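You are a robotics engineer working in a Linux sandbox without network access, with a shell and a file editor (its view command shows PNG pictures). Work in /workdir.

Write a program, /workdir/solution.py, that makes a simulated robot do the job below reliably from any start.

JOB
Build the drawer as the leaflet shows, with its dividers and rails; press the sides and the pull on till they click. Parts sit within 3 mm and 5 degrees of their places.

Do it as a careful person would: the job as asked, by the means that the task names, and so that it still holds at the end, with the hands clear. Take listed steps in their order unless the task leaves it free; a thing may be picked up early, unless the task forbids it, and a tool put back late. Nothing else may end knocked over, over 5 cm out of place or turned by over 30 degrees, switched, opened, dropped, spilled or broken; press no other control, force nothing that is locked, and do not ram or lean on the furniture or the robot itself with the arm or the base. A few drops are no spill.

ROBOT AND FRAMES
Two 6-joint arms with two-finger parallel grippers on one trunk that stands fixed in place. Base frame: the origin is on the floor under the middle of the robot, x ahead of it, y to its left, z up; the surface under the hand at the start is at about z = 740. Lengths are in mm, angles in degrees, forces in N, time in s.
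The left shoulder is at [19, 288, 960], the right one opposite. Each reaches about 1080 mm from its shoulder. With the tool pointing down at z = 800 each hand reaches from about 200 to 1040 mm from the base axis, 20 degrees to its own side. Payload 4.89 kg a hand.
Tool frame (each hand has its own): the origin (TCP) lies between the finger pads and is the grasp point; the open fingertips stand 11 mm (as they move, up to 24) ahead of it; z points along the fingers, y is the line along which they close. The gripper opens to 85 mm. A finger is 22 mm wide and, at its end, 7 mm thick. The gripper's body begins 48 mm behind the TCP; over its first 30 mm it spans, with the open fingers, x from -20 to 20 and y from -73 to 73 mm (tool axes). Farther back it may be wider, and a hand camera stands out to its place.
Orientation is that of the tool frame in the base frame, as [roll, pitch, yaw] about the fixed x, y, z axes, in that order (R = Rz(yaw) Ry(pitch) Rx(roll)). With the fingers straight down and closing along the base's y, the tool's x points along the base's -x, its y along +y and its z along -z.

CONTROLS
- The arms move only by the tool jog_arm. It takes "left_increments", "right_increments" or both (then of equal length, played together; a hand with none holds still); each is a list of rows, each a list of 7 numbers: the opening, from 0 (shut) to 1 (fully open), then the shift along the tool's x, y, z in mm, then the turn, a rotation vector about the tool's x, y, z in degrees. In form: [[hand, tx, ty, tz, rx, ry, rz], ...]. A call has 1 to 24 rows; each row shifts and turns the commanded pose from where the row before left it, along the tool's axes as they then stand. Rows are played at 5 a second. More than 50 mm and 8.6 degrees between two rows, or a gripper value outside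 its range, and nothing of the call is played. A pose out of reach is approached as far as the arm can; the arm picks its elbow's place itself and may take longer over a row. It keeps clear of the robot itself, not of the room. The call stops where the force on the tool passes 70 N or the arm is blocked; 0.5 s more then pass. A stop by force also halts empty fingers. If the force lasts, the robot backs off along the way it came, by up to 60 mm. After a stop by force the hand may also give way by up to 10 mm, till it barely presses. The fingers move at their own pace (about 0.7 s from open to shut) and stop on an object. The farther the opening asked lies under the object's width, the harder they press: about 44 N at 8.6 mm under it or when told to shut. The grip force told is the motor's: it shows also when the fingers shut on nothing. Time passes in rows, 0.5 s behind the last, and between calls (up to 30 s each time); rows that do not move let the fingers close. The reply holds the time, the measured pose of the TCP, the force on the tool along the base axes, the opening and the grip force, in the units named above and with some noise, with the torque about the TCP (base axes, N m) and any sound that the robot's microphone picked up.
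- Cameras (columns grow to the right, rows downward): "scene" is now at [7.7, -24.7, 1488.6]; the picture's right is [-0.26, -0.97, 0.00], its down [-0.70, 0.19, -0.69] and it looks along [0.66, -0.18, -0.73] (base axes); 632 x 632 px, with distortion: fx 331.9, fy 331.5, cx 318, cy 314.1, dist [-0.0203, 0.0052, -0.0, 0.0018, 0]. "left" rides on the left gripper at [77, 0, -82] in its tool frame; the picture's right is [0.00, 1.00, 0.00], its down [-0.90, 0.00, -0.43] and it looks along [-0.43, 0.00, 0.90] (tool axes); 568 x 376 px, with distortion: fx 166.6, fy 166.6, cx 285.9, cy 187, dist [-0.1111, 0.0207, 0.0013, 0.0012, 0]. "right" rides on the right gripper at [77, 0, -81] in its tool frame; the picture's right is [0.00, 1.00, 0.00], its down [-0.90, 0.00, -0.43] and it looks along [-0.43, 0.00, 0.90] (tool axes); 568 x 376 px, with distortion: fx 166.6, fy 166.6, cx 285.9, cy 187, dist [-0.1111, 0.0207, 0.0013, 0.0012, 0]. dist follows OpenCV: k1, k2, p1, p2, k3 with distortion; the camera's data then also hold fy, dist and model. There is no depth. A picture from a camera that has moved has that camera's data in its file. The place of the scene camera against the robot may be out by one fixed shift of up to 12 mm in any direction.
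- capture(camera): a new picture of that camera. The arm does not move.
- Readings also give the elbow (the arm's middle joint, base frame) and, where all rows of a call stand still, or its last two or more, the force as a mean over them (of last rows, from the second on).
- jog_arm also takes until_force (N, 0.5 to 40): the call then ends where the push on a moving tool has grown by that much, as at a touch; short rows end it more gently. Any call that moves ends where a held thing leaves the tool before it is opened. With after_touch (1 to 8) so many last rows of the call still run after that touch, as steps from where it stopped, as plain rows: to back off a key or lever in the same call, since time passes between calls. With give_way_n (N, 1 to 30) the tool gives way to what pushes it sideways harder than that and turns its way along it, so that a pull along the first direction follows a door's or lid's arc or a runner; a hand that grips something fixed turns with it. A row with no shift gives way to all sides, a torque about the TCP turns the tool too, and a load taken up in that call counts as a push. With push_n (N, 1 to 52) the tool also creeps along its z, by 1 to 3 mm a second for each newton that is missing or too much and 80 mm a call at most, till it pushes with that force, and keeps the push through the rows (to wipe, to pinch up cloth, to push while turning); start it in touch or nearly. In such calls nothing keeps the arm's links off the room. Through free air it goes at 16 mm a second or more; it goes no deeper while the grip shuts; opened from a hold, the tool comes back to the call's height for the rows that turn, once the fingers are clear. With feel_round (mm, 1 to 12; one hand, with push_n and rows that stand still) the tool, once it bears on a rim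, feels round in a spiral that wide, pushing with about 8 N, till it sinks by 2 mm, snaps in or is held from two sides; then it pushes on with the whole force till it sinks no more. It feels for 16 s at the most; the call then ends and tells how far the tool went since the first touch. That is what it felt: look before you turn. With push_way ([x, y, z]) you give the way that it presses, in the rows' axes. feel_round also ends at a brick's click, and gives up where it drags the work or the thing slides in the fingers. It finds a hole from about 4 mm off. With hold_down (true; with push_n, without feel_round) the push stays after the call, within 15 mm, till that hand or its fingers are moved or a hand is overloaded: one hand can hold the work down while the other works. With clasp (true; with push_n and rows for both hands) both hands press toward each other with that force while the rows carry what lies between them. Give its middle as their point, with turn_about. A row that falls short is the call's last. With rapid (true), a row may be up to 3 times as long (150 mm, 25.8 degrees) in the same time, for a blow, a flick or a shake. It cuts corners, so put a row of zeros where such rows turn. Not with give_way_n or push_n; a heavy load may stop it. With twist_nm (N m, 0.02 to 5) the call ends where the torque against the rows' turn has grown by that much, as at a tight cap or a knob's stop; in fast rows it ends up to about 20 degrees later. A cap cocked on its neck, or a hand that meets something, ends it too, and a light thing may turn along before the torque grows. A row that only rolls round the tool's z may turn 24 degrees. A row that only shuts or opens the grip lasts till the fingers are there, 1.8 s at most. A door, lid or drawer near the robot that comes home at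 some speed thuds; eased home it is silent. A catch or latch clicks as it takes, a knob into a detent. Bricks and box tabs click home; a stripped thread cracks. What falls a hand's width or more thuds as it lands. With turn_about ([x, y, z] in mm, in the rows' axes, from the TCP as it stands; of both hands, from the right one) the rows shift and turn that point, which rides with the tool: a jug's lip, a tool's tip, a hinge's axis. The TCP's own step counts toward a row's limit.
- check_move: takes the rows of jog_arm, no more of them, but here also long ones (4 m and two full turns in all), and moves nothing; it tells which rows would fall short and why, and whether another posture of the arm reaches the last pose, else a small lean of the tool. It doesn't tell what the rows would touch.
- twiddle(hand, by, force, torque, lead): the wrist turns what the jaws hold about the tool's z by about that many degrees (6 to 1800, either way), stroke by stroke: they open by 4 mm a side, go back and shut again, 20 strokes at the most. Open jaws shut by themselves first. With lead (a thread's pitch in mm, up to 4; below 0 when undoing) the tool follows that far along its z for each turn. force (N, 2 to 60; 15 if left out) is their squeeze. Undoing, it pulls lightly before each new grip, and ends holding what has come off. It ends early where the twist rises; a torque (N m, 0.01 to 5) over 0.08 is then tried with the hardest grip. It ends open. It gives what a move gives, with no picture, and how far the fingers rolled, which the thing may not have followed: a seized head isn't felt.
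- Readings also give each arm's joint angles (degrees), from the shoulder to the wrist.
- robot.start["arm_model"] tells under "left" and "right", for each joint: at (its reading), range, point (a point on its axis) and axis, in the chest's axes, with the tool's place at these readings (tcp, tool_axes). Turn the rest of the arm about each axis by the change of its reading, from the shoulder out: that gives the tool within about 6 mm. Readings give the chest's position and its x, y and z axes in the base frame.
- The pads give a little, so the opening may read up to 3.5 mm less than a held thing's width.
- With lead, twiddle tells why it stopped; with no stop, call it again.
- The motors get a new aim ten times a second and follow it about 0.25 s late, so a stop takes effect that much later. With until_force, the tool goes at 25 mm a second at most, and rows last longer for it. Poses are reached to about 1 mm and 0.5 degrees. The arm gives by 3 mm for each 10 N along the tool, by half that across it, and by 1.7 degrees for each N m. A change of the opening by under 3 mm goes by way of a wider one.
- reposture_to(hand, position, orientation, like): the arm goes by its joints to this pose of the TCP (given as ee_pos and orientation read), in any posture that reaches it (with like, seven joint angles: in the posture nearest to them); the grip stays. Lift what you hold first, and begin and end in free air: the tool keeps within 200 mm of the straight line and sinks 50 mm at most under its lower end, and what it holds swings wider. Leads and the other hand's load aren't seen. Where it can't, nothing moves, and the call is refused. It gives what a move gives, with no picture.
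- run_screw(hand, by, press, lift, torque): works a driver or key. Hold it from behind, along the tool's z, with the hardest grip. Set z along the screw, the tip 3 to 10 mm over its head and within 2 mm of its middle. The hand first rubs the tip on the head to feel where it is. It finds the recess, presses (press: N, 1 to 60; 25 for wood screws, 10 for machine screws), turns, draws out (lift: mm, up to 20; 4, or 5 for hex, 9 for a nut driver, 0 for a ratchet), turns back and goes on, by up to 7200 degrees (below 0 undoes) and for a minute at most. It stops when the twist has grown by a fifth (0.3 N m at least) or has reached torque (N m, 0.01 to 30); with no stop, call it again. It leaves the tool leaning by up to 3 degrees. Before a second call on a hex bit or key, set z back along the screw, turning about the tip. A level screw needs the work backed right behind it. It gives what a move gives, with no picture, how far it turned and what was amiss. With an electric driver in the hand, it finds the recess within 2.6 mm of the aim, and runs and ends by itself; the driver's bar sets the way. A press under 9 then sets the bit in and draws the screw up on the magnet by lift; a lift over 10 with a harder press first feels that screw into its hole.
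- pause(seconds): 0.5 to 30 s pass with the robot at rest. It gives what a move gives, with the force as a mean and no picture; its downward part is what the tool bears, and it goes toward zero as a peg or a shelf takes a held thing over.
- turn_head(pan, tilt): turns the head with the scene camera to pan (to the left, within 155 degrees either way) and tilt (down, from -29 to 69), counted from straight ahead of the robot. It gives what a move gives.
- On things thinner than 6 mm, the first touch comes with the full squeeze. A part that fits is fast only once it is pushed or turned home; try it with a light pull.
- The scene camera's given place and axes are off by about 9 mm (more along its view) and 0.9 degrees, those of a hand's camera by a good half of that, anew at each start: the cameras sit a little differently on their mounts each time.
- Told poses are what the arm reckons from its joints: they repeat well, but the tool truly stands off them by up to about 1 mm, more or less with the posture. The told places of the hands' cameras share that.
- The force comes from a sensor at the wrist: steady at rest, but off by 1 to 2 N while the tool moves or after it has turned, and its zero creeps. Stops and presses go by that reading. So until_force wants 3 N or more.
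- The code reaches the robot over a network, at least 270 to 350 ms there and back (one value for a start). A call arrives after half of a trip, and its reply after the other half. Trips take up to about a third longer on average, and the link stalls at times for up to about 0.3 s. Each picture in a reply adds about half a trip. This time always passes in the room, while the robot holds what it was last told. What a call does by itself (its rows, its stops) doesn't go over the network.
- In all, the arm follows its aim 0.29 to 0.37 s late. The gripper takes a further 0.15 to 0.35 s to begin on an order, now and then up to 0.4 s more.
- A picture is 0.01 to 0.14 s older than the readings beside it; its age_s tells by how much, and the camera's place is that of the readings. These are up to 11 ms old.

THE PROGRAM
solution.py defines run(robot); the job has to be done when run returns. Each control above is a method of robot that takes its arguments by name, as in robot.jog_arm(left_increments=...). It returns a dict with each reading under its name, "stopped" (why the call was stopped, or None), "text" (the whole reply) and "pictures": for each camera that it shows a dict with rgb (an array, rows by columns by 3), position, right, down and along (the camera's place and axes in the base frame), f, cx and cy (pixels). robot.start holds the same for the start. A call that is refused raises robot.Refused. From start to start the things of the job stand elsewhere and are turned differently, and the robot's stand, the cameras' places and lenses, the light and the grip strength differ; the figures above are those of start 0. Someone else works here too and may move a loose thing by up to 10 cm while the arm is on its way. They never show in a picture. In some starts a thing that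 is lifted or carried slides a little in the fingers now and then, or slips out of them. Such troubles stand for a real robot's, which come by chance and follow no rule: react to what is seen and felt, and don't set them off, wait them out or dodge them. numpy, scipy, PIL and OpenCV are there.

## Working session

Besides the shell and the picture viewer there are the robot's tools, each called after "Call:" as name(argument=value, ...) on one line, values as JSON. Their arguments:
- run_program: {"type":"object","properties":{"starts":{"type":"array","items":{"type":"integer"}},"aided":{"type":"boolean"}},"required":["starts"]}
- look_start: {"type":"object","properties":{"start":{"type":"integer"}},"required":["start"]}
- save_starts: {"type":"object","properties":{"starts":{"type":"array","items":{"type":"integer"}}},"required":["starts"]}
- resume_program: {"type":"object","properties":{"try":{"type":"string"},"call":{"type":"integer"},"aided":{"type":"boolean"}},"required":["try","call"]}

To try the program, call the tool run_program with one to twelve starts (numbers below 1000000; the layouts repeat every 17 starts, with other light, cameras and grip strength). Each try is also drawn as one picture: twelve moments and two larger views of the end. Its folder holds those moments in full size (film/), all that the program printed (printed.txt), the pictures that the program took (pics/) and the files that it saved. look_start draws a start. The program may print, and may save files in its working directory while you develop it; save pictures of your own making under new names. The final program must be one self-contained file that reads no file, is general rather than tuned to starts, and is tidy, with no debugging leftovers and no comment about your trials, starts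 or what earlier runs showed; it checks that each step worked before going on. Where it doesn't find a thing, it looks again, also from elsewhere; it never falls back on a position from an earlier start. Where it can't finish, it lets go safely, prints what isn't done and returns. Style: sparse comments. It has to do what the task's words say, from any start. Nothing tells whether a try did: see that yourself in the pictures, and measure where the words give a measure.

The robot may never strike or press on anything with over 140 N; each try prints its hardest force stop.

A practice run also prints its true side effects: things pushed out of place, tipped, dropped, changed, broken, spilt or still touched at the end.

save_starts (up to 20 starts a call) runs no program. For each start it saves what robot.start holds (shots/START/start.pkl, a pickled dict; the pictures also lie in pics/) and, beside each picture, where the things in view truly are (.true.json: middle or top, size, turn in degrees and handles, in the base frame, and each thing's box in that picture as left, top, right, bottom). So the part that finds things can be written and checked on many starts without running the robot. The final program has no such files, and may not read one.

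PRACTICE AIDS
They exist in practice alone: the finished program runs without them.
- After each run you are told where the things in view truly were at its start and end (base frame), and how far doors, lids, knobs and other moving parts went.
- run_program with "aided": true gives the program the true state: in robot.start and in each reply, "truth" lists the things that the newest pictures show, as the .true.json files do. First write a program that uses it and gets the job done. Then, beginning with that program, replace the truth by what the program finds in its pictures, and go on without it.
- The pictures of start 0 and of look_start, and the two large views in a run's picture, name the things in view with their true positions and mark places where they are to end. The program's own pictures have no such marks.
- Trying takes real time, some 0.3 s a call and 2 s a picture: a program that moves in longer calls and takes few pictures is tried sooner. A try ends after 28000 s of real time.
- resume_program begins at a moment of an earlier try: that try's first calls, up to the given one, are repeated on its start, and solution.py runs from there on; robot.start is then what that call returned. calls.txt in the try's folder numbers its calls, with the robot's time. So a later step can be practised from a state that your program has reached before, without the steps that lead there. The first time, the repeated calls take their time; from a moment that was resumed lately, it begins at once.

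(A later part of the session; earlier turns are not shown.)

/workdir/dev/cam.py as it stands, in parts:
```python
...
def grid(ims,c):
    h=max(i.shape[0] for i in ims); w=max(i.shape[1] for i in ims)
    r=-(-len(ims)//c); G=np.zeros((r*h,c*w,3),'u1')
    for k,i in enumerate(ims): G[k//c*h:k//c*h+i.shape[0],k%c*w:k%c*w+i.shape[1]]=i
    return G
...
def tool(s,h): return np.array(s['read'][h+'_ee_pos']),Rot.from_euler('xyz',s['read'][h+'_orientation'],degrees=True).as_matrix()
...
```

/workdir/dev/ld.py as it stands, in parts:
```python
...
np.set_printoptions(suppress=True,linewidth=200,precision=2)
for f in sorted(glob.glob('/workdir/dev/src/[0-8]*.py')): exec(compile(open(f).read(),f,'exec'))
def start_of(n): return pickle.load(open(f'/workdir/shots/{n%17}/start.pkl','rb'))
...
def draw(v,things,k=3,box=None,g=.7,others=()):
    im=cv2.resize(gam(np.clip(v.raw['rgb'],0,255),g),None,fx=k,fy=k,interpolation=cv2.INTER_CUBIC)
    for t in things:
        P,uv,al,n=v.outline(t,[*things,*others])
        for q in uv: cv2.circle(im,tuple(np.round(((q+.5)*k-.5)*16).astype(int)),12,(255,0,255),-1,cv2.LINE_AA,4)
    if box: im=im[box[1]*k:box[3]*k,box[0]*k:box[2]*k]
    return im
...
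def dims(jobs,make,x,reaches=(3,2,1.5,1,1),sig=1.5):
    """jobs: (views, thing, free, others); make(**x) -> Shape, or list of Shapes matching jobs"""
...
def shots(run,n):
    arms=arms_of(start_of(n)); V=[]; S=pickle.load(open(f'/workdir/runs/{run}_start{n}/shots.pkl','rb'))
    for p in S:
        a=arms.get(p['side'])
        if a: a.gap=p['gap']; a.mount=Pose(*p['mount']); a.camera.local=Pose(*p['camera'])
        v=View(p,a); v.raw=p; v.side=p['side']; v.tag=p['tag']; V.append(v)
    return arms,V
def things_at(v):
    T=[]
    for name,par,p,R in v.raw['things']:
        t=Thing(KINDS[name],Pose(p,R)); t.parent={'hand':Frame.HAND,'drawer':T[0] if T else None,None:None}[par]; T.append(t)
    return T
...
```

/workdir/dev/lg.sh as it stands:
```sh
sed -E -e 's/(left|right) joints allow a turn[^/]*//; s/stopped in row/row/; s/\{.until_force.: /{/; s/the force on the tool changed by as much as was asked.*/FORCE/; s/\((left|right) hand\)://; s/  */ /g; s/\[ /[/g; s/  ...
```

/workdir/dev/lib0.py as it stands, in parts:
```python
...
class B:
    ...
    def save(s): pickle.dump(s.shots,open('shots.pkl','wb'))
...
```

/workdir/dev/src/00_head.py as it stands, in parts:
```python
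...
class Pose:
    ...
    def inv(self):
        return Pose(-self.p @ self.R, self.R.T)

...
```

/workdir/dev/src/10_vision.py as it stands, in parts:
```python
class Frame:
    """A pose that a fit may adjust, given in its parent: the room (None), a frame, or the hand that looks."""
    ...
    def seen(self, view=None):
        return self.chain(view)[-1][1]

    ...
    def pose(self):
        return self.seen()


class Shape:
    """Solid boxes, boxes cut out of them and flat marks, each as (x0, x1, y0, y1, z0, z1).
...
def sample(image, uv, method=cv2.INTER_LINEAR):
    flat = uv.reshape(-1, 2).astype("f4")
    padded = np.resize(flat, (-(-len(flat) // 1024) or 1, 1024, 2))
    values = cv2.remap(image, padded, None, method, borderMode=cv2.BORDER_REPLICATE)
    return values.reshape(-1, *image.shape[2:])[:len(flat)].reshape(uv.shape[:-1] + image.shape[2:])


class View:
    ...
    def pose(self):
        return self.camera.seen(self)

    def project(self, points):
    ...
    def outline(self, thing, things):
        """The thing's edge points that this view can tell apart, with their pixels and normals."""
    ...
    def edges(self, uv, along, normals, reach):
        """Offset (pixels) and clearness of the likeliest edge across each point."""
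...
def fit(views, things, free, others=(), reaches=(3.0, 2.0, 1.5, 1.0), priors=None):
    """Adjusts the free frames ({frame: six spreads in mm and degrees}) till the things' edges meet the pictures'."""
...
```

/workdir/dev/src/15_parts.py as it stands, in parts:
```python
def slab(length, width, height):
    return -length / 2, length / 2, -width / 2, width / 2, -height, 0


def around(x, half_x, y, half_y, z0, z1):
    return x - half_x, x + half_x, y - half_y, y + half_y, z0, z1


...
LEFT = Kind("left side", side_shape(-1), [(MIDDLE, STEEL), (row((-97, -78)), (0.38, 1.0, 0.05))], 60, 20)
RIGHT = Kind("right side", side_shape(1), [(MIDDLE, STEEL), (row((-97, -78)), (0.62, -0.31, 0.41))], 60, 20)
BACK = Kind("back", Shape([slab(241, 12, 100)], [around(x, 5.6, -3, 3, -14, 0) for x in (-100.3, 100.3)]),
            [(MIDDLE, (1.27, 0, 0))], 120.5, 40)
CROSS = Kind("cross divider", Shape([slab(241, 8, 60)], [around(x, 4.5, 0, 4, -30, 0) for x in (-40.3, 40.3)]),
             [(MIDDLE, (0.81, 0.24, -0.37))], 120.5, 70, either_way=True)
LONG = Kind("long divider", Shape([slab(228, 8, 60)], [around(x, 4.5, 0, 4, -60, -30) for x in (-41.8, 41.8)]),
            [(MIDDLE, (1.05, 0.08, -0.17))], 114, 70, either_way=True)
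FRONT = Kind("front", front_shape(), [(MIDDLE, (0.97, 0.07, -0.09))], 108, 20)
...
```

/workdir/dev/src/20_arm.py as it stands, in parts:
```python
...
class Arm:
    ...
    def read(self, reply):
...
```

View /workdir/view/a.png

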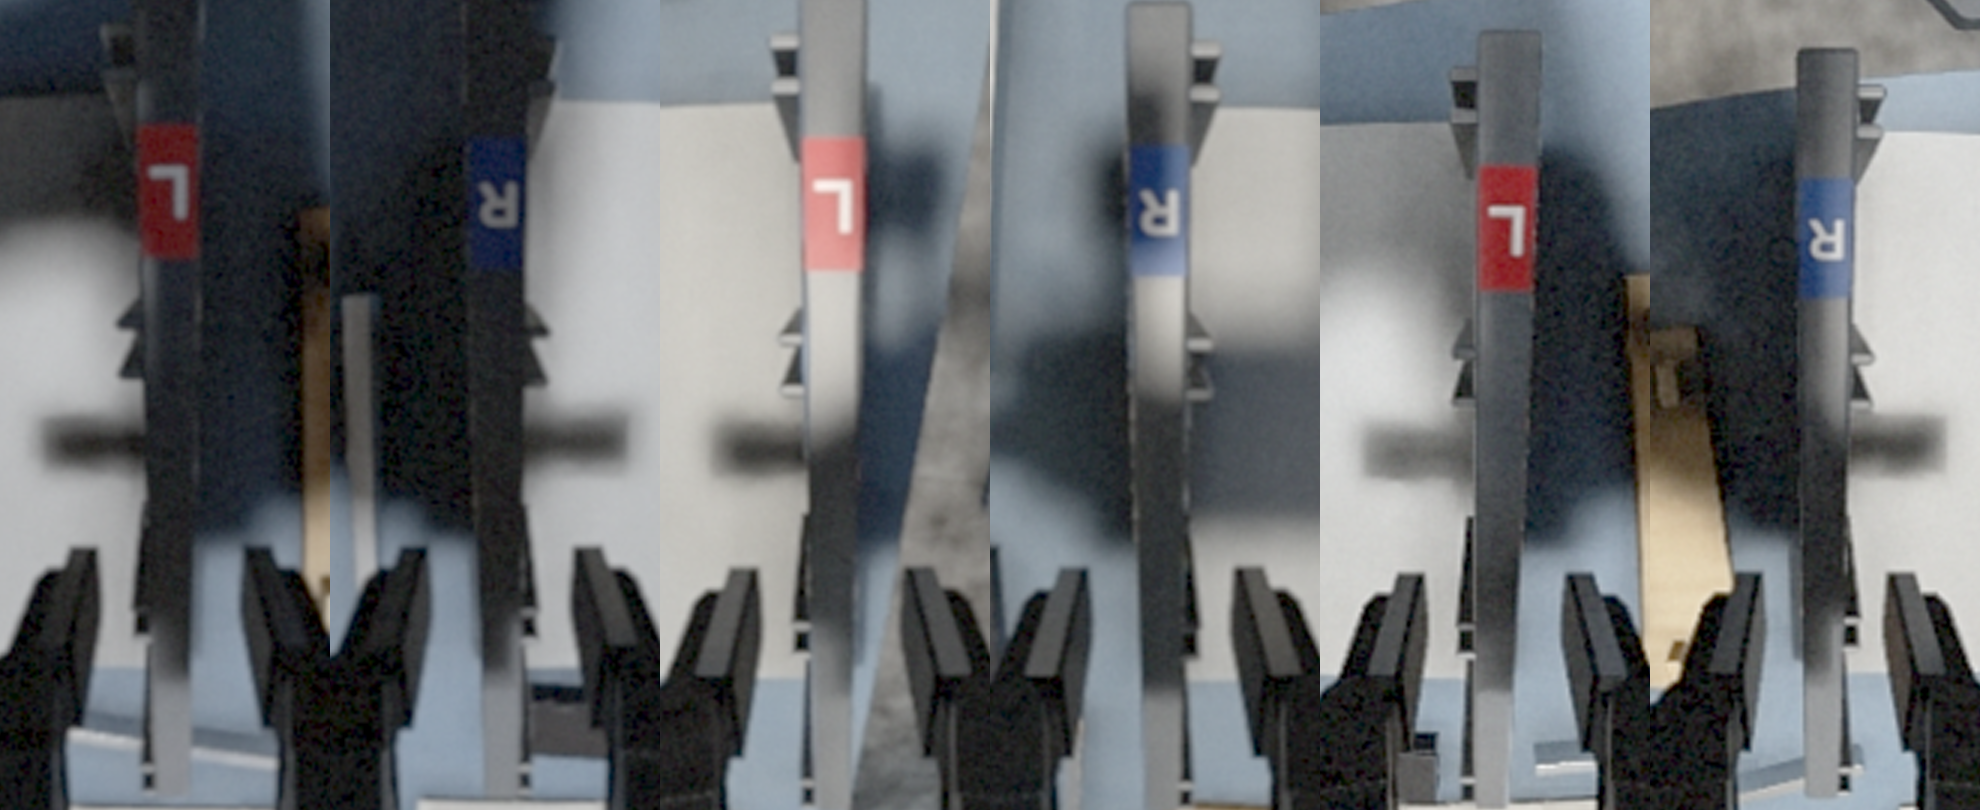

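```bash
cd /workdir && cat > /tmp/a.py <<'E'
exec(open('/workdir/dev/ld.py').read())
def mk(inward,g1,g2,g3,g4,w1,w2,w4,t,top,dep,th,l0,l1):
    ribs=[around(x+s*(w+t)/2,t/2,inward*(th/2+dep/2),dep/2,-75,-top) for x,w in((g1,w1),(g2,w2),(g3,w2),(g4,w4)) for s in(1,-1)]
    return Shape([slab(250,th,75),*ribs],[],[(l0,l1,-th/2+.3,th/2-.3,0,0)])
for group in ((0,1,3),(4,5,7),(8,9,11)):
    jobs=[];inw=[]
    for n in group:
        arms,V=shots('014',n)
        I=[i for i,v in enumerate(V) if v.tag=='take']
        for k,kind in enumerate((LEFT,RIGHT)):
            W=[V[i] for i in I[3*k:3*k+3]]; T=things_at(W[-1]); t=[x for x in T if x.kind is kind][0]
            free={t:(3,3,1,.3,.3,1)}
            fit(W,[t],free,[x for x in T if x is not t])
            jobs.append((W,t,free,[x for x in T if x is not t])); inw.append(-1 if kind is LEFT else 1)
    dims(jobs,lambda **k:[mk(i,**k) for i in inw],dict(g1=112.5,g2=33,g3=-51,g4=-112,w1=13,w2=9,w4=5,t=3,top=1.5,dep=6,th=14,l0=-103,l1=-73),reaches=(3,2,1.5,1.5,1,1))
E
time python3 /tmp/a.py
```

```text
g1=112.06(0.18)  g2=32.63(0.12)  g3=-51.31(0.04)  g4=-112.41(0.05)  w1=13.34(0.33)  w2=8.90(0.09)  w4=5.22(0.09)  t=3.06(0.06)  top=0.40(0.12)  dep=5.67(0.03)  th=13.35(0.04)  l0=-103.56(0.32)  l1=-72.33(0.11)
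g1=112.43(0.06)  g2=32.38(0.05)  g3=-51.27(0.05)  g4=-112.40(0.06)  w1=12.84(0.12)  w2=8.84(0.09)  w4=4.99(0.12)  t=3.15(0.06)  top=0.15(0.08)  dep=5.64(0.03)  th=13.50(0.04)  l0=-102.71(0.45)  l1=-72.11(0.16)
g1=112.38(0.08)  g2=32.03(0.09)  g3=-51.38(0.05)  g4=-112.24(0.05)  w1=13.30(0.16)  w2=9.22(0.10)  w4=5.33(0.09)  t=2.78(0.06)  top=-0.35(0.13)  dep=5.84(0.04)  th=13.22(0.04)  l0=-103.04(0.26)  l1=-72.44(0.12)
real	0m45.586s
user	0m29.645s
sys	0m16.031s
```

```bash
cd /workdir && cat > /tmp/a.py <<'E'
exec(open('/workdir/dev/ld.py').read())
import collections
# offset of measured edges from the model, signed toward the brighter side, for the long top edges of parts
for gamma in (1,1.5,2.2):
    R=collections.defaultdict(list)
    for n in (0,3,7,9,11):
        arms,V=shots('014',n)
        I=[i for i,v in enumerate(V) if v.tag=='take']
        for k in range(len(I)//3):
            W=[V[i] for i in I[3*k:3*k+3]]; T=things_at(W[-1]); p=W[-1].tool.p
            t=min([x for x in T[1:] if x.parent is None],key=lambda x:np.linalg.norm((x.pose.p-p)[:2])); O=[x for x in T if x is not t]
            v=W[-1]; raw=v.raw['rgb'].astype('f4'); v.rgb=cv2.GaussianBlur(150*(raw/150)**gamma,(0,0),.6)
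            fit([v],[t],{t:(3,3,0,0,0,1)},O)
            P,uv,al,nn=v.outline(t,O); L=t.pose.inv()(P); off,cl=v.edges(uv,al,nn,1.5)
            m=(np.abs(L[:,2])<.01)&(np.abs(np.abs(L[:,1])-t.shape.size[1]/2)<.01)&(cl>.4)
            out=np.sign(((v.project(P+np.sign(L[:,1:2])*t.pose.R[:,1])-uv)*nn).sum(1)); px=np.abs(((v.project(P+t.pose.R[:,1])-uv)*nn).sum(1))
            bo=sample(raw,uv+2.5*nn*out[:,None]).mean(1); bi=sample(raw,uv-2.5*nn*out[:,None]).mean(1)
            for o,c,s in zip((off*out)[m],np.log((bo+5)/(bi+5))[m],px[m]): R[t.kind.name].append((o,c,s))
    print('gamma',gamma)
    for k,r in R.items():
        r=np.array(r); print('  %-14s'%k,' '.join('%5.2f(%3d)'%(np.median(r[m,0]),m.sum()) if m.sum()>4 else '    -     ' for m in [(r[:,1]>a)&(r[:,1]<=b) for a,b in((-9,-1),(-1,-.4),(-.4,0),(0,.4),(.4,1),(1,9))]),'px/mm %.2f'%r[:,2].mean())
E
time python3 /tmp/a.py
```

```text
gamma 1
  left side      -0.43( 98) -0.11( 90) -0.26( 56) -0.10( 84) -0.24( 27)  0.04( 10) px/mm 1.20
  right side      0.30( 61) -0.05( 35) -0.33( 67) -0.14(100) -0.32( 28)  0.91( 17) px/mm 1.12
  back            0.03(134)  0.01(183) -0.20( 23)     -      -0.21( 13) -0.20( 15) px/mm 1.11
  cross divider   0.13(232)  0.05(103) -0.02(218) -0.13( 41) -0.03( 16) -0.11( 31) px/mm 1.15
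  long divider    0.19(287)  0.10(243)  0.02(126)     -      -0.06( 34)     -      px/mm 1.14
  front          -0.20( 97) -0.25(153) -0.62( 73)  0.02(  7) -0.38( 14) -0.26( 18) px/mm 1.21
  rail            0.13(155) -0.40( 89) -0.08( 53) -0.01( 16)     -          -      px/mm 1.01
  pull               -          -          -      -0.04( 13)     -       0.02(  7) px/mm 1.02
gamma 1.5
  left side      -0.49( 91) -0.29( 78) -0.38( 54) -0.07( 79) -0.25( 28)  0.05( 10) px/mm 1.19
  right side      0.08( 53)  0.01( 29) -0.12( 53) -0.07( 91) -0.22( 27)  0.68( 17) px/mm 1.10
  back           -0.12(135) -0.08(181) -0.27( 24)     -      -0.13( 13) -0.15( 15) px/mm 1.11
  cross divider   0.01(234) -0.03(102) -0.08(220) -0.06( 41) -0.04( 17) -0.12( 31) px/mm 1.15
  long divider    0.01(288)  0.01(244) -0.04(124) -0.10(  6) -0.06( 34)     -      px/mm 1.14
  front          -0.60( 98) -0.30(152) -0.58( 72)  0.02(  7) -0.13( 14) -0.05( 18) px/mm 1.21
  rail           -0.02(155) -0.41( 88) -0.23( 56)  0.01( 18)     -          -      px/mm 1.01
  pull               -          -          -      -0.02(  7)     -       0.03(  7) px/mm 1.03
gamma 2.2
  left side      -0.76( 71) -0.44( 53) -0.48( 54)  0.01( 74) -0.18( 27)  0.25(  9) px/mm 1.15
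  right side     -0.12( 43) -0.18( 28) -0.01( 43)  0.14( 86) -0.00( 27)  0.61( 18) px/mm 1.09
  back           -0.28(132) -0.17(181) -0.34( 24)     -       0.01( 13) -0.05( 15) px/mm 1.11
  cross divider  -0.09(230) -0.14( 98) -0.18(220)  0.01( 41) -0.02( 17) -0.05( 31) px/mm 1.15
  long divider   -0.11(289) -0.08(246) -0.11(124) -0.21(  7) -0.02( 34)     -      px/mm 1.14
  front          -0.88( 96) -0.41(147) -0.52( 73)  0.51(  6)  0.15( 14)  0.30( 18) px/mm 1.20
  rail           -0.15(155) -0.54( 88) -0.19( 54)  0.04( 17)     -          -      px/mm 1.01
  pull               -          -          -       0.01(  6)     -       0.11(  7) px/mm 1.02
real	0m29.288s
user	0m17.615s
sys	0m11.804s
```

```bash
cd /workdir && cat > /tmp/b.py <<'E'
exec(open('/workdir/dev/ld.py').read())
ims=[]
for n,ks in ((4,(0,2)),(5,(2,)),(1,(4,)),(7,(2,5,7,9)),(11,(3,5,7)),(9,(10,))):
    arms,V=shots('014',n); seen={}
    for i,v in enumerate(V):
        if v.tag!='line_up' or v.side!='scene': continue
        T=things_at(v); key=len([x for x in T if x.parent is T[0]]); seen.setdefault(key,[]).append(i)
    for k in ks:
        v=V[seen[k][2]]; u,w=v.project(things_at(v)[0].pose((0,0,70))).astype(int)
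        ims.append(draw(v,[],3,(u-75,w-75,u+75,w+65),.7))
save('a',grid(ims,4))
E
python3 /tmp/b.py
```

```text
(no output)
```

View /workdir/view/a.png

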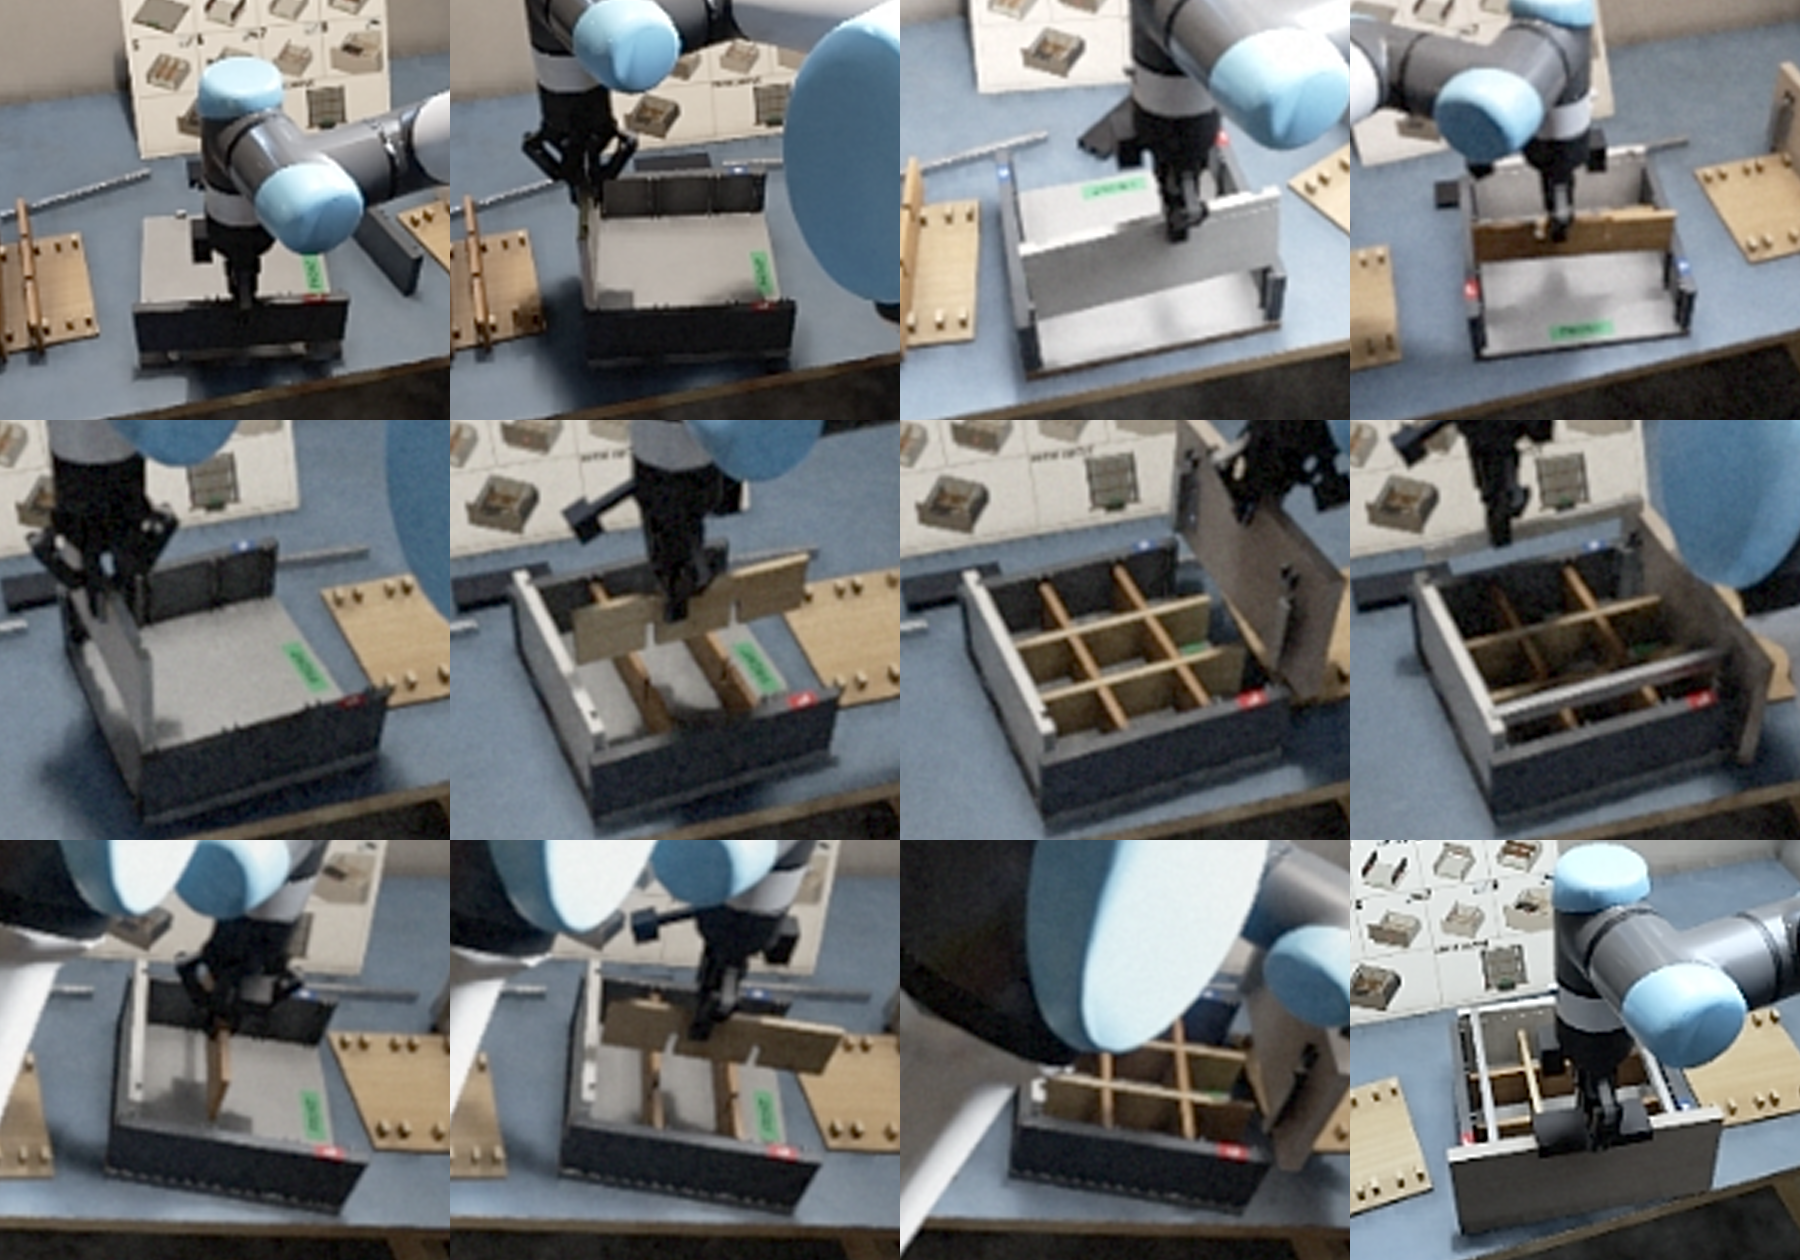

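```bash
cd /workdir && sh dev/lg.sh 014_start9 175 | sed -n '/STEP pull/,$p' | grep -v there; sh dev/lg.sh 014_start7 175 | tail -6;  tail -6 runs/014_start7/calls.txt; sh dev/lg.sh 014_start8 175 | sed -n '/STEP back/,$p' | head -9 | tail -6; sh dev/lg.sh 014_start0 175 | sed -n '/STEP front/,$p' | head -10 | tail -7
```

```text
STEP pull call 372
take pull True right grip [0. 0. 8.] (180.0, ([0., 0.])) gap 66.0 46.5 held [0.36 -0.03 -7.71 0.16 0.31 -180.] F [0.3 0. -1.7] call 381 17s
 line #156 drawer [652.4 -225.5 756. -96.5] s 0.30 0.61 held [0.31 1.18 -7.87 -0.09 -1.29 179.75] off [-1.28 -49.78 -63.7 -0.73 0.21 0.14] seat z 887.3
 line #158 drawer [652.2 -225.6 756. -96.4] s 0.00 0.64 held [0.3 1.4 -7.74 0.07 -0.61 179.65] off [0.02 0.04 -41.91 0.53 0.31 0.26] seat z 887.2
 line #160 drawer [652.2 -225.6 756. -96.4] s 0.00 0.65 held [0.28 1.41 -7.66 0.2 -0.13 179.59] off [-0.08 0.3 -23.6 0.46 -0.22 -0.18] seat z 887.1
 jog 395 r 2 {12} [509.7 -211.4 901.2] F [0. 0.1 1.4] T [-0.06 0. -0.02] gap 46.5 / row 2 FORCE
 line #162 drawer [652.2 -225.8 756. -96.3] s 0.00 0.64 held [0.25 1.38 -7.62 0.29 0.09 179.56] off [-0.41 -0.69 -14.4 0.02 0.42 0.41] seat z 887.0
 jog 398 r 14 {10} [509.8 -211.4 901.2] F [0.3 0. 1.] T [-0.04 0.05 0.01] gap 46.5 / row 5 FORCE
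 insert False r 1.2 above seat 14.1 F [0.3 0. 1.] snapped False call 398
 line #164 drawer [652.2 -225.7 756. -96.4] s 0.00 0.67 held [0.25 1.38 -7.61 0.35 0.13 179.55] off [-0.43 -0.53 -23.19 0.04 0.29 0.41] seat z 886.9
 line #166 drawer [651.8 -225.8 756. -96.4] s 0.00 0.64 held [0.24 1.4 -7.58 0.4 0.1 179.57] off [-0.12 0.44 -6.28 -0.06 -0.12 -0.03] seat z 887.1
 jog 408 r 9 {10} [508.2 -211.3 885.6] F [-3.2 0.7 1.1] T [-0.04 0.03 -0.08] gap 46.5 / row 9 FORCE
 insert True r 1.8 above seat -1.3 F [-3.2 0.7 1.1] snapped False call 408
set_in TROUBLE the right arm does not get to [508. -211. 880.]
END 411 calls 168 shots 1700 s jog 674 capture 284
 line #143 drawer [711.9 -251.6 756. 5.9] s 0.67 0.42 held [39.02 -0.3 -7.71 0.34 -0. -179.89] off [0.87 -0.27 -59.43 -0.01 0.23 0.14] seat z 867.8
 line #145 drawer [711.8 -251.7 756. 5.9] s 0.00 0.43 held [39.85 -0.3 -7.73 0.35 -0. -179.86] off [-0.9 -0.2 -41.02 0.18 -0.21 -0.38] seat z 867.9
 line #147 drawer [711.7 -251. 756. 5.9] s 0.00 0.44 held [39.43 -0.4 -7.73 0.35 -0. -179.85] off [-0.28 0.15 -6.63 -0.03 0.25 0.07] seat z 868.3
 insert True r 1.2 above seat 0.1 F [-2.2 -0.4 8.7] snapped False call 363
set_in TROUBLE the right arm does not get to [808. -209. 862.]
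END 365 calls 149 shots 1680 s jog 655 capture 273
360 751.3 s jog_arm
361 751.7 s capture
362 752.5 s capture
363 755.6 s jog_arm
364 757.0 s jog_arm
365 758.4 s jog_arm
take back True right grip [-20. 0. -8.] (0.0, ([0., 0.])) gap 32.0 12.0 held [19.58 0. 8.57 0. 0.1 0.] F [0.1 0. -2.7] call 117 20s
 line #51 drawer [719.8 -252.4 756. -97.4] s 0.63 0.25 held [19.49 0.53 8.6 -0. 0.11 -0.25] off [-0.05 -48.91 -152.64 -0.3 -0.11 0.5] seat z 847.3
 line #53 drawer [720.2 -252.7 756. -97.4] s 0.66 0.54 held [19.42 0.35 8.55 -0. 0.08 -0.95] off [0.45 -1.19 -98.72 0.28 -0.06 0.66] seat z 848.0
 line #55 drawer [720.3 -252.8 756. -97.4] s 0.67 0.56 held [19.35 0.78 8.47 0.02 0.05 -1.19] off [-0.34 0.25 -81.92 -0.27 -0.01 0.36] seat z 848.2
 jog 130 r 17 {12} [834. -248.8 890.7] F [-0.3 -1. 1.7] T [0.14 -0.06 0.03] gap 12.0 / row 11 FORCE
 line #57 drawer [721.5 -253. 756. -97.4] s 0.67 0.31 held [19.77 0.99 8.49 0.03 0.05 -1.27] off [-0.84 -0.65 -42.07 0.18 0.18 -0.08] seat z 849.1
take front True right grip [-10. 0. -8.] (0.0, ([0., 0.])) gap 38.0 18.0 held [9.09 0. 8.5 0. 0. 0.] F [-0.4 -0.2 -5.6] call 275 19s
 line #115 drawer [688.2 -218.8 756. -85.5] s 0.00 0.42 held [9.16 0.3 8.51 -0. -0.03 -0.07] off [0.35 49.68 -147.78 -0.25 -0.14 -0.07] seat z 867.3
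 line #117 drawer [688. -218.9 756. -85.5] s 0.00 0.46 held [9.13 0.38 8.38 -0. -0.12 -0.12] off [0.58 0.39 -113.63 0.25 0.13 0.43] seat z 867.6
 line #119 drawer [688. -218.9 756. -85.5] s 0.00 0.49 held [8.99 0.5 8.21 -0.01 -0.21 -0.17] off [-0. 0.49 -95.94 -0.22 -0.06 -0.01] seat z 867.7
 jog 291 r 16 {12} [553.6 -218.3 910.6] F [0. 3.2 -0.2] T [-0.26 0.04 0.] gap 18.0 / row 10 FORCE
 line #121 drawer [688.1 -219.2 756. -85.4] s 0.00 0.11 held [9.05 0.44 8.22 -0.01 -0.21 -0.15] off [2.54 -0.77 -42.77 0.06 -0.4 -0.13] seat z 867.6
 jog 294 r 24 {10} [553.6 -219. 910.6] F [-0.6 2.8 -1.9] T [0.03 -0.09 0.03] gap 18.0 / row 5 FORCE
```

```bash
cd /workdir && cat > /tmp/b.py <<'E'
exec(open('/workdir/dev/ld.py').read())
ims=[]
for n,k in ((8,2),(0,7),(11,7)):
    arms,V=shots('014',n); seen={}
    for i,v in enumerate(V):
        if v.tag!='line_up' or v.side=='scene': continue
        T=things_at(v); key=len([x for x in T if x.parent is T[0]]); seen.setdefault(key,[]).append(i)
    v=V[seen[k][2]]; T=things_at(V[seen[k][3]]); T=[t for t in T if t.parent is T[0] or t is T[0]]
    T[0].local=things_at(v)[0].local
    ims.append(draw(v,[],2,(110,10,460,300),.55))
save('a',grid(ims,3))
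E
python3 /tmp/b.py
```

```text
(no output)
```

View /workdir/view/a.png

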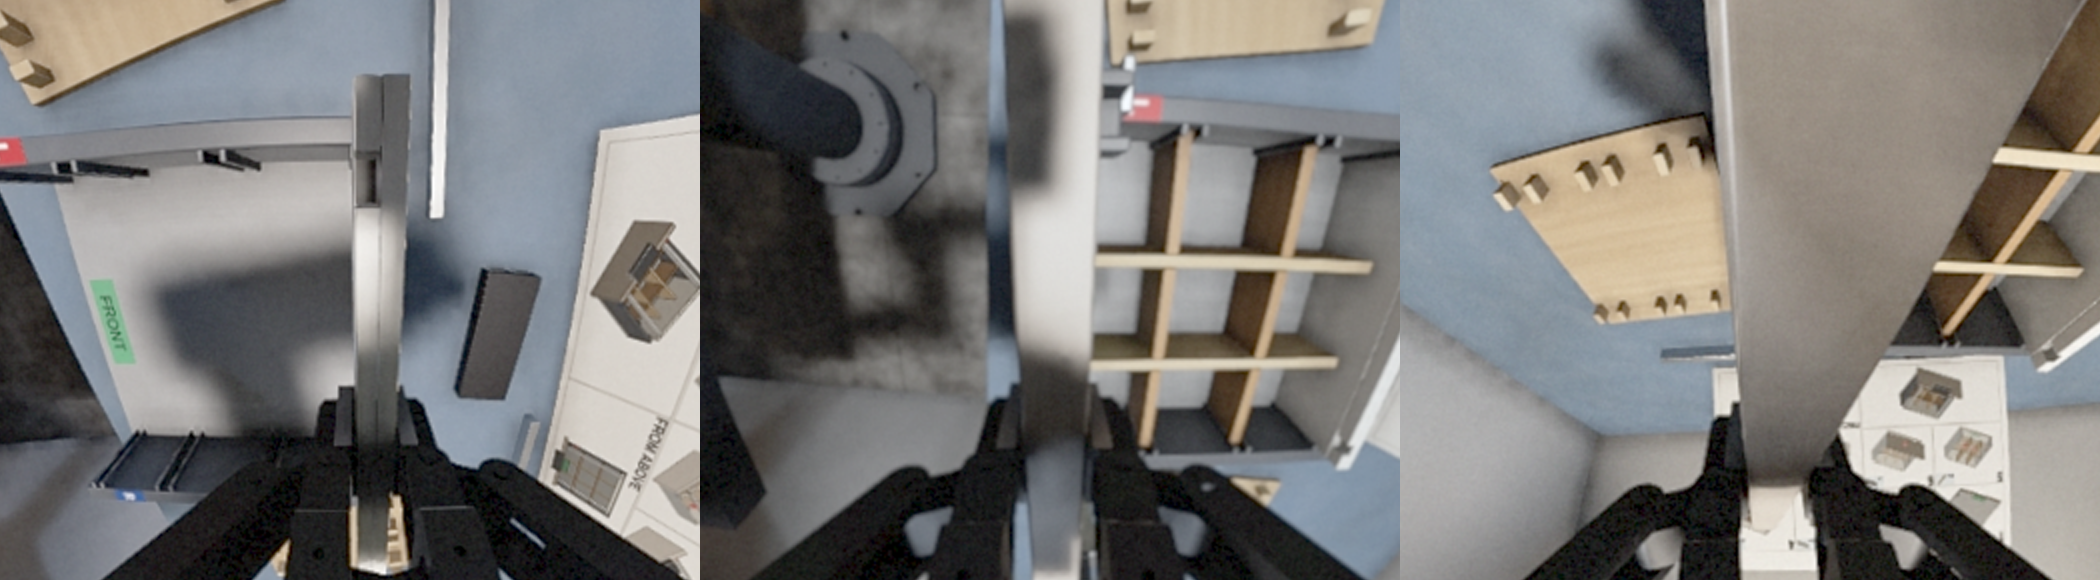

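```bash
cd /workdir && cat > dev/ed.py <<'E'
def sub(f,a,b):
    s=open(f).read(); assert s.count(a)==1,(f,a,s.count(a)); open(f,'w').write(s.replace(a,b))
def between(f,a,b,new):
    s=open(f).read(); i=s.index(a); j=s.index(b,i) if b else len(s); open(f,'w').write(s[:i]+new+s[j:])
H,VI,PA,A,P,J,D=['/workdir/dev/src/'+n+'.py' for n in('00_head','10_vision','15_parts','20_arm','30_plan','40_job','90_dev')]
E
cat > /tmp/a.py <<'E'
exec(open('/workdir/dev/ld.py').read())
def jobs_for(kind,ns):
    jobs=[]
    for n in ns:
        arms,V=shots('014',n)
        I=[i for i,v in enumerate(V) if v.tag=='take']
        for k in range(len(I)//3):
            W=[V[i] for i in I[3*k:3*k+3]]; T=things_at(W[-1]); p=W[-1].tool.p
            t=min([x for x in T[1:] if x.parent is None],key=lambda x:np.linalg.norm((x.pose.p-p)[:2])); O=[x for x in T if x is not t]
            if t.kind is kind:
                free={t:(3,3,1,.3,.3,1)}; fit(W,[t],free,O); jobs.append((W,t,free,O))
    return jobs
def fr(th,f0,f1,fx,ftop,wx,cx,cw,cy,ctop,slot):
    br=[b for s in(1,-1) for b in((s*wx,s*fx,f0,f1,-119.3,-ftop),(s*85,s*wx,th/2,10.7,-109.5,-ftop),(s*wx,s*(wx+3),th/2,f0,-109.5,-ftop),(s*cx-cw,s*cx+cw,th/2,cy,-37.3,-ctop))]
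    return Shape([slab(300,th,134),*br],[(x-slot,x+slot,th/2,cy,-34,-ctop) for x in(-cx,cx)])
for ns in((0,3),(7,9,11)):
    dims(jobs_for(FRONT,ns),fr,dict(th=18,f0=21,f1=25,fx=120.5,ftop=44,wx=105.5,cx=100,cw=8.6,cy=19.4,ctop=19.5,slot=5.6))
for ns in((0,1,3,4),(5,7,8,9,11)):
    dims(jobs_for(BACK,ns),lambda L,th,c,w,y: Shape([slab(L,th,100)],[(x-w,x+w,-th/2,y,-14,0) for x in(-c,c)]),dict(L=241,th=12,c=100,w=5.6,y=0))
dims(jobs_for(CROSS,(0,3,7,9)),lambda L,th,c,w,d: Shape([slab(L,th,60)],[around(x,w,0,th/2,-d,0) for x in(-c,c)]),dict(L=241,th=8,c=40.3,w=4.5,d=30))
dims(jobs_for(LONG,(0,3,7,9)),lambda L,th,c,w,d: Shape([slab(L,th,60)],[around(x,w,0,th/2,-60,-d) for x in(-c,c)]),dict(L=228,th=8,c=42,w=4.5,d=30))
E
time python3 /tmp/a.py
```

```text
th=17.18(0.07)  f0=21.18(0.16)  f1=24.29(0.13)  fx=120.14(0.15)  ftop=43.63(0.37)  wx=105.79(0.13)  cx=100.06(0.13)  cw=8.36(0.13)  cy=18.40(0.17)  ctop=19.82(0.31)  slot=5.98(0.17)
th=17.26(0.06)  f0=21.26(0.15)  f1=24.43(0.11)  fx=120.20(0.11)  ftop=44.77(0.27)  wx=105.02(0.14)  cx=100.09(0.05)  cw=8.64(0.07)  cy=18.49(0.12)  ctop=19.67(0.17)  slot=5.61(0.08)
L=239.08(0.14)  th=11.84(0.05)  c=99.94(0.07)  w=5.54(0.07)  y=-0.21(0.11)
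L=239.49(0.12)  th=11.79(0.04)  c=99.99(0.06)  w=5.50(0.06)  y=-0.17(0.09)
L=239.63(0.10)  th=8.14(0.03)  c=39.99(0.04)  w=4.35(0.04)  d=30.41(0.34)
L=227.16(0.09)  th=8.18(0.03)  c=42.00(0.07)  w=4.51(0.07)  d=29.56(0.31)
real	1m0.569s
user	0m25.438s
sys	0m35.154s
```

```bash
cd /workdir && cat > /tmp/a.py <<'E'
exec(open('/workdir/dev/ld.py').read())
import collections
R=collections.defaultdict(list); ims=[]
for n in (0,3,7,9,11):
    arms,V=shots('014',n)
    I=[i for i,v in enumerate(V) if v.tag=='take']
    for k in range(len(I)//3):
        W=[V[i] for i in I[3*k:3*k+3]]; T=things_at(W[-1]); p=W[-1].tool.p
        t=min([x for x in T[1:] if x.parent is None],key=lambda x:np.linalg.norm((x.pose.p-p)[:2])); O=[x for x in T if x is not t]
        fit(W,[t],{t:(3,3,1,.3,.3,1)},O)
        for j,v in enumerate(W):
            P,uv,al,nn=v.outline(t,O); L=t.pose.inv()(P); off,cl=v.edges(uv,al,nn,2)
            m=(np.abs(np.abs(L[:,0])-t.shape.size[0]/2)<.01)&(cl>.3)
            px=((v.project(P+np.sign(L[:,:1])*t.pose.R[:,0])-uv)*nn).sum(1); m&=np.abs(px)>.3
            for o,z,s in zip((off/px)[m],L[m,2]/t.shape.size[2],L[m,0]): R[t.kind.name].append((o,z,j==2,abs(px[0])))
    if n in(7,9):
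        i=[i for i,v in enumerate(V) if v.tag=='line_up' and v.side!='scene' and any(t.parent is Frame.HAND and t.kind is CROSS for t in things_at(v))][0]
for k,r in R.items():
    r=np.array(r); print('%-14s'%k,' '.join('%5.2f(%3d)'%(np.median(r[m,0]),m.sum()) if m.sum()>3 else '    -     ' for m in [(r[:,1]>-.001)&(r[:,2]==1),(r[:,1]>-.001)&(r[:,2]==0)]+[(r[:,1]>a)&(r[:,1]<=b) for a,b in((-.3,-.002),(-.6,-.3),(-.85,-.6),(-.99,-.85),(-2,-.99))]))
E
time python3 /tmp/a.py
```

```text
left side      -0.05( 24)  0.09( 30) -0.27( 49) -0.25( 56) -0.33( 35) -0.40( 22)     -     
right side     -0.68( 30) -0.13( 34) -0.29( 45) -0.48( 54) -0.74( 34) -0.72( 26)     -     
back            0.01( 15)  0.33( 32) -0.55( 63) -0.53( 72) -0.38( 54) -0.32( 36)     -     
cross divider   0.06( 36)  0.09( 69) -0.39( 82) -0.62(101) -0.55( 76) -0.74( 38)     -     
long divider    0.02( 48) -0.03( 75) -0.31( 81) -0.36(104) -0.32( 75) -0.40( 34)     -     
front          -0.55(  8) -0.12( 56) -0.89( 80) -0.95( 80) -0.96( 60) -0.70( 35)     -     
rail            0.09( 24) -0.08( 36) -2.50(  4) -0.40(  5) -0.64( 10)     -          -     
pull           -0.66( 22) -0.21( 37) -0.35(  5) -0.40(  5) -0.56( 10)     -       0.82( 11)
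real	0m23.764s
user	0m10.420s
sys	0m13.537s
```

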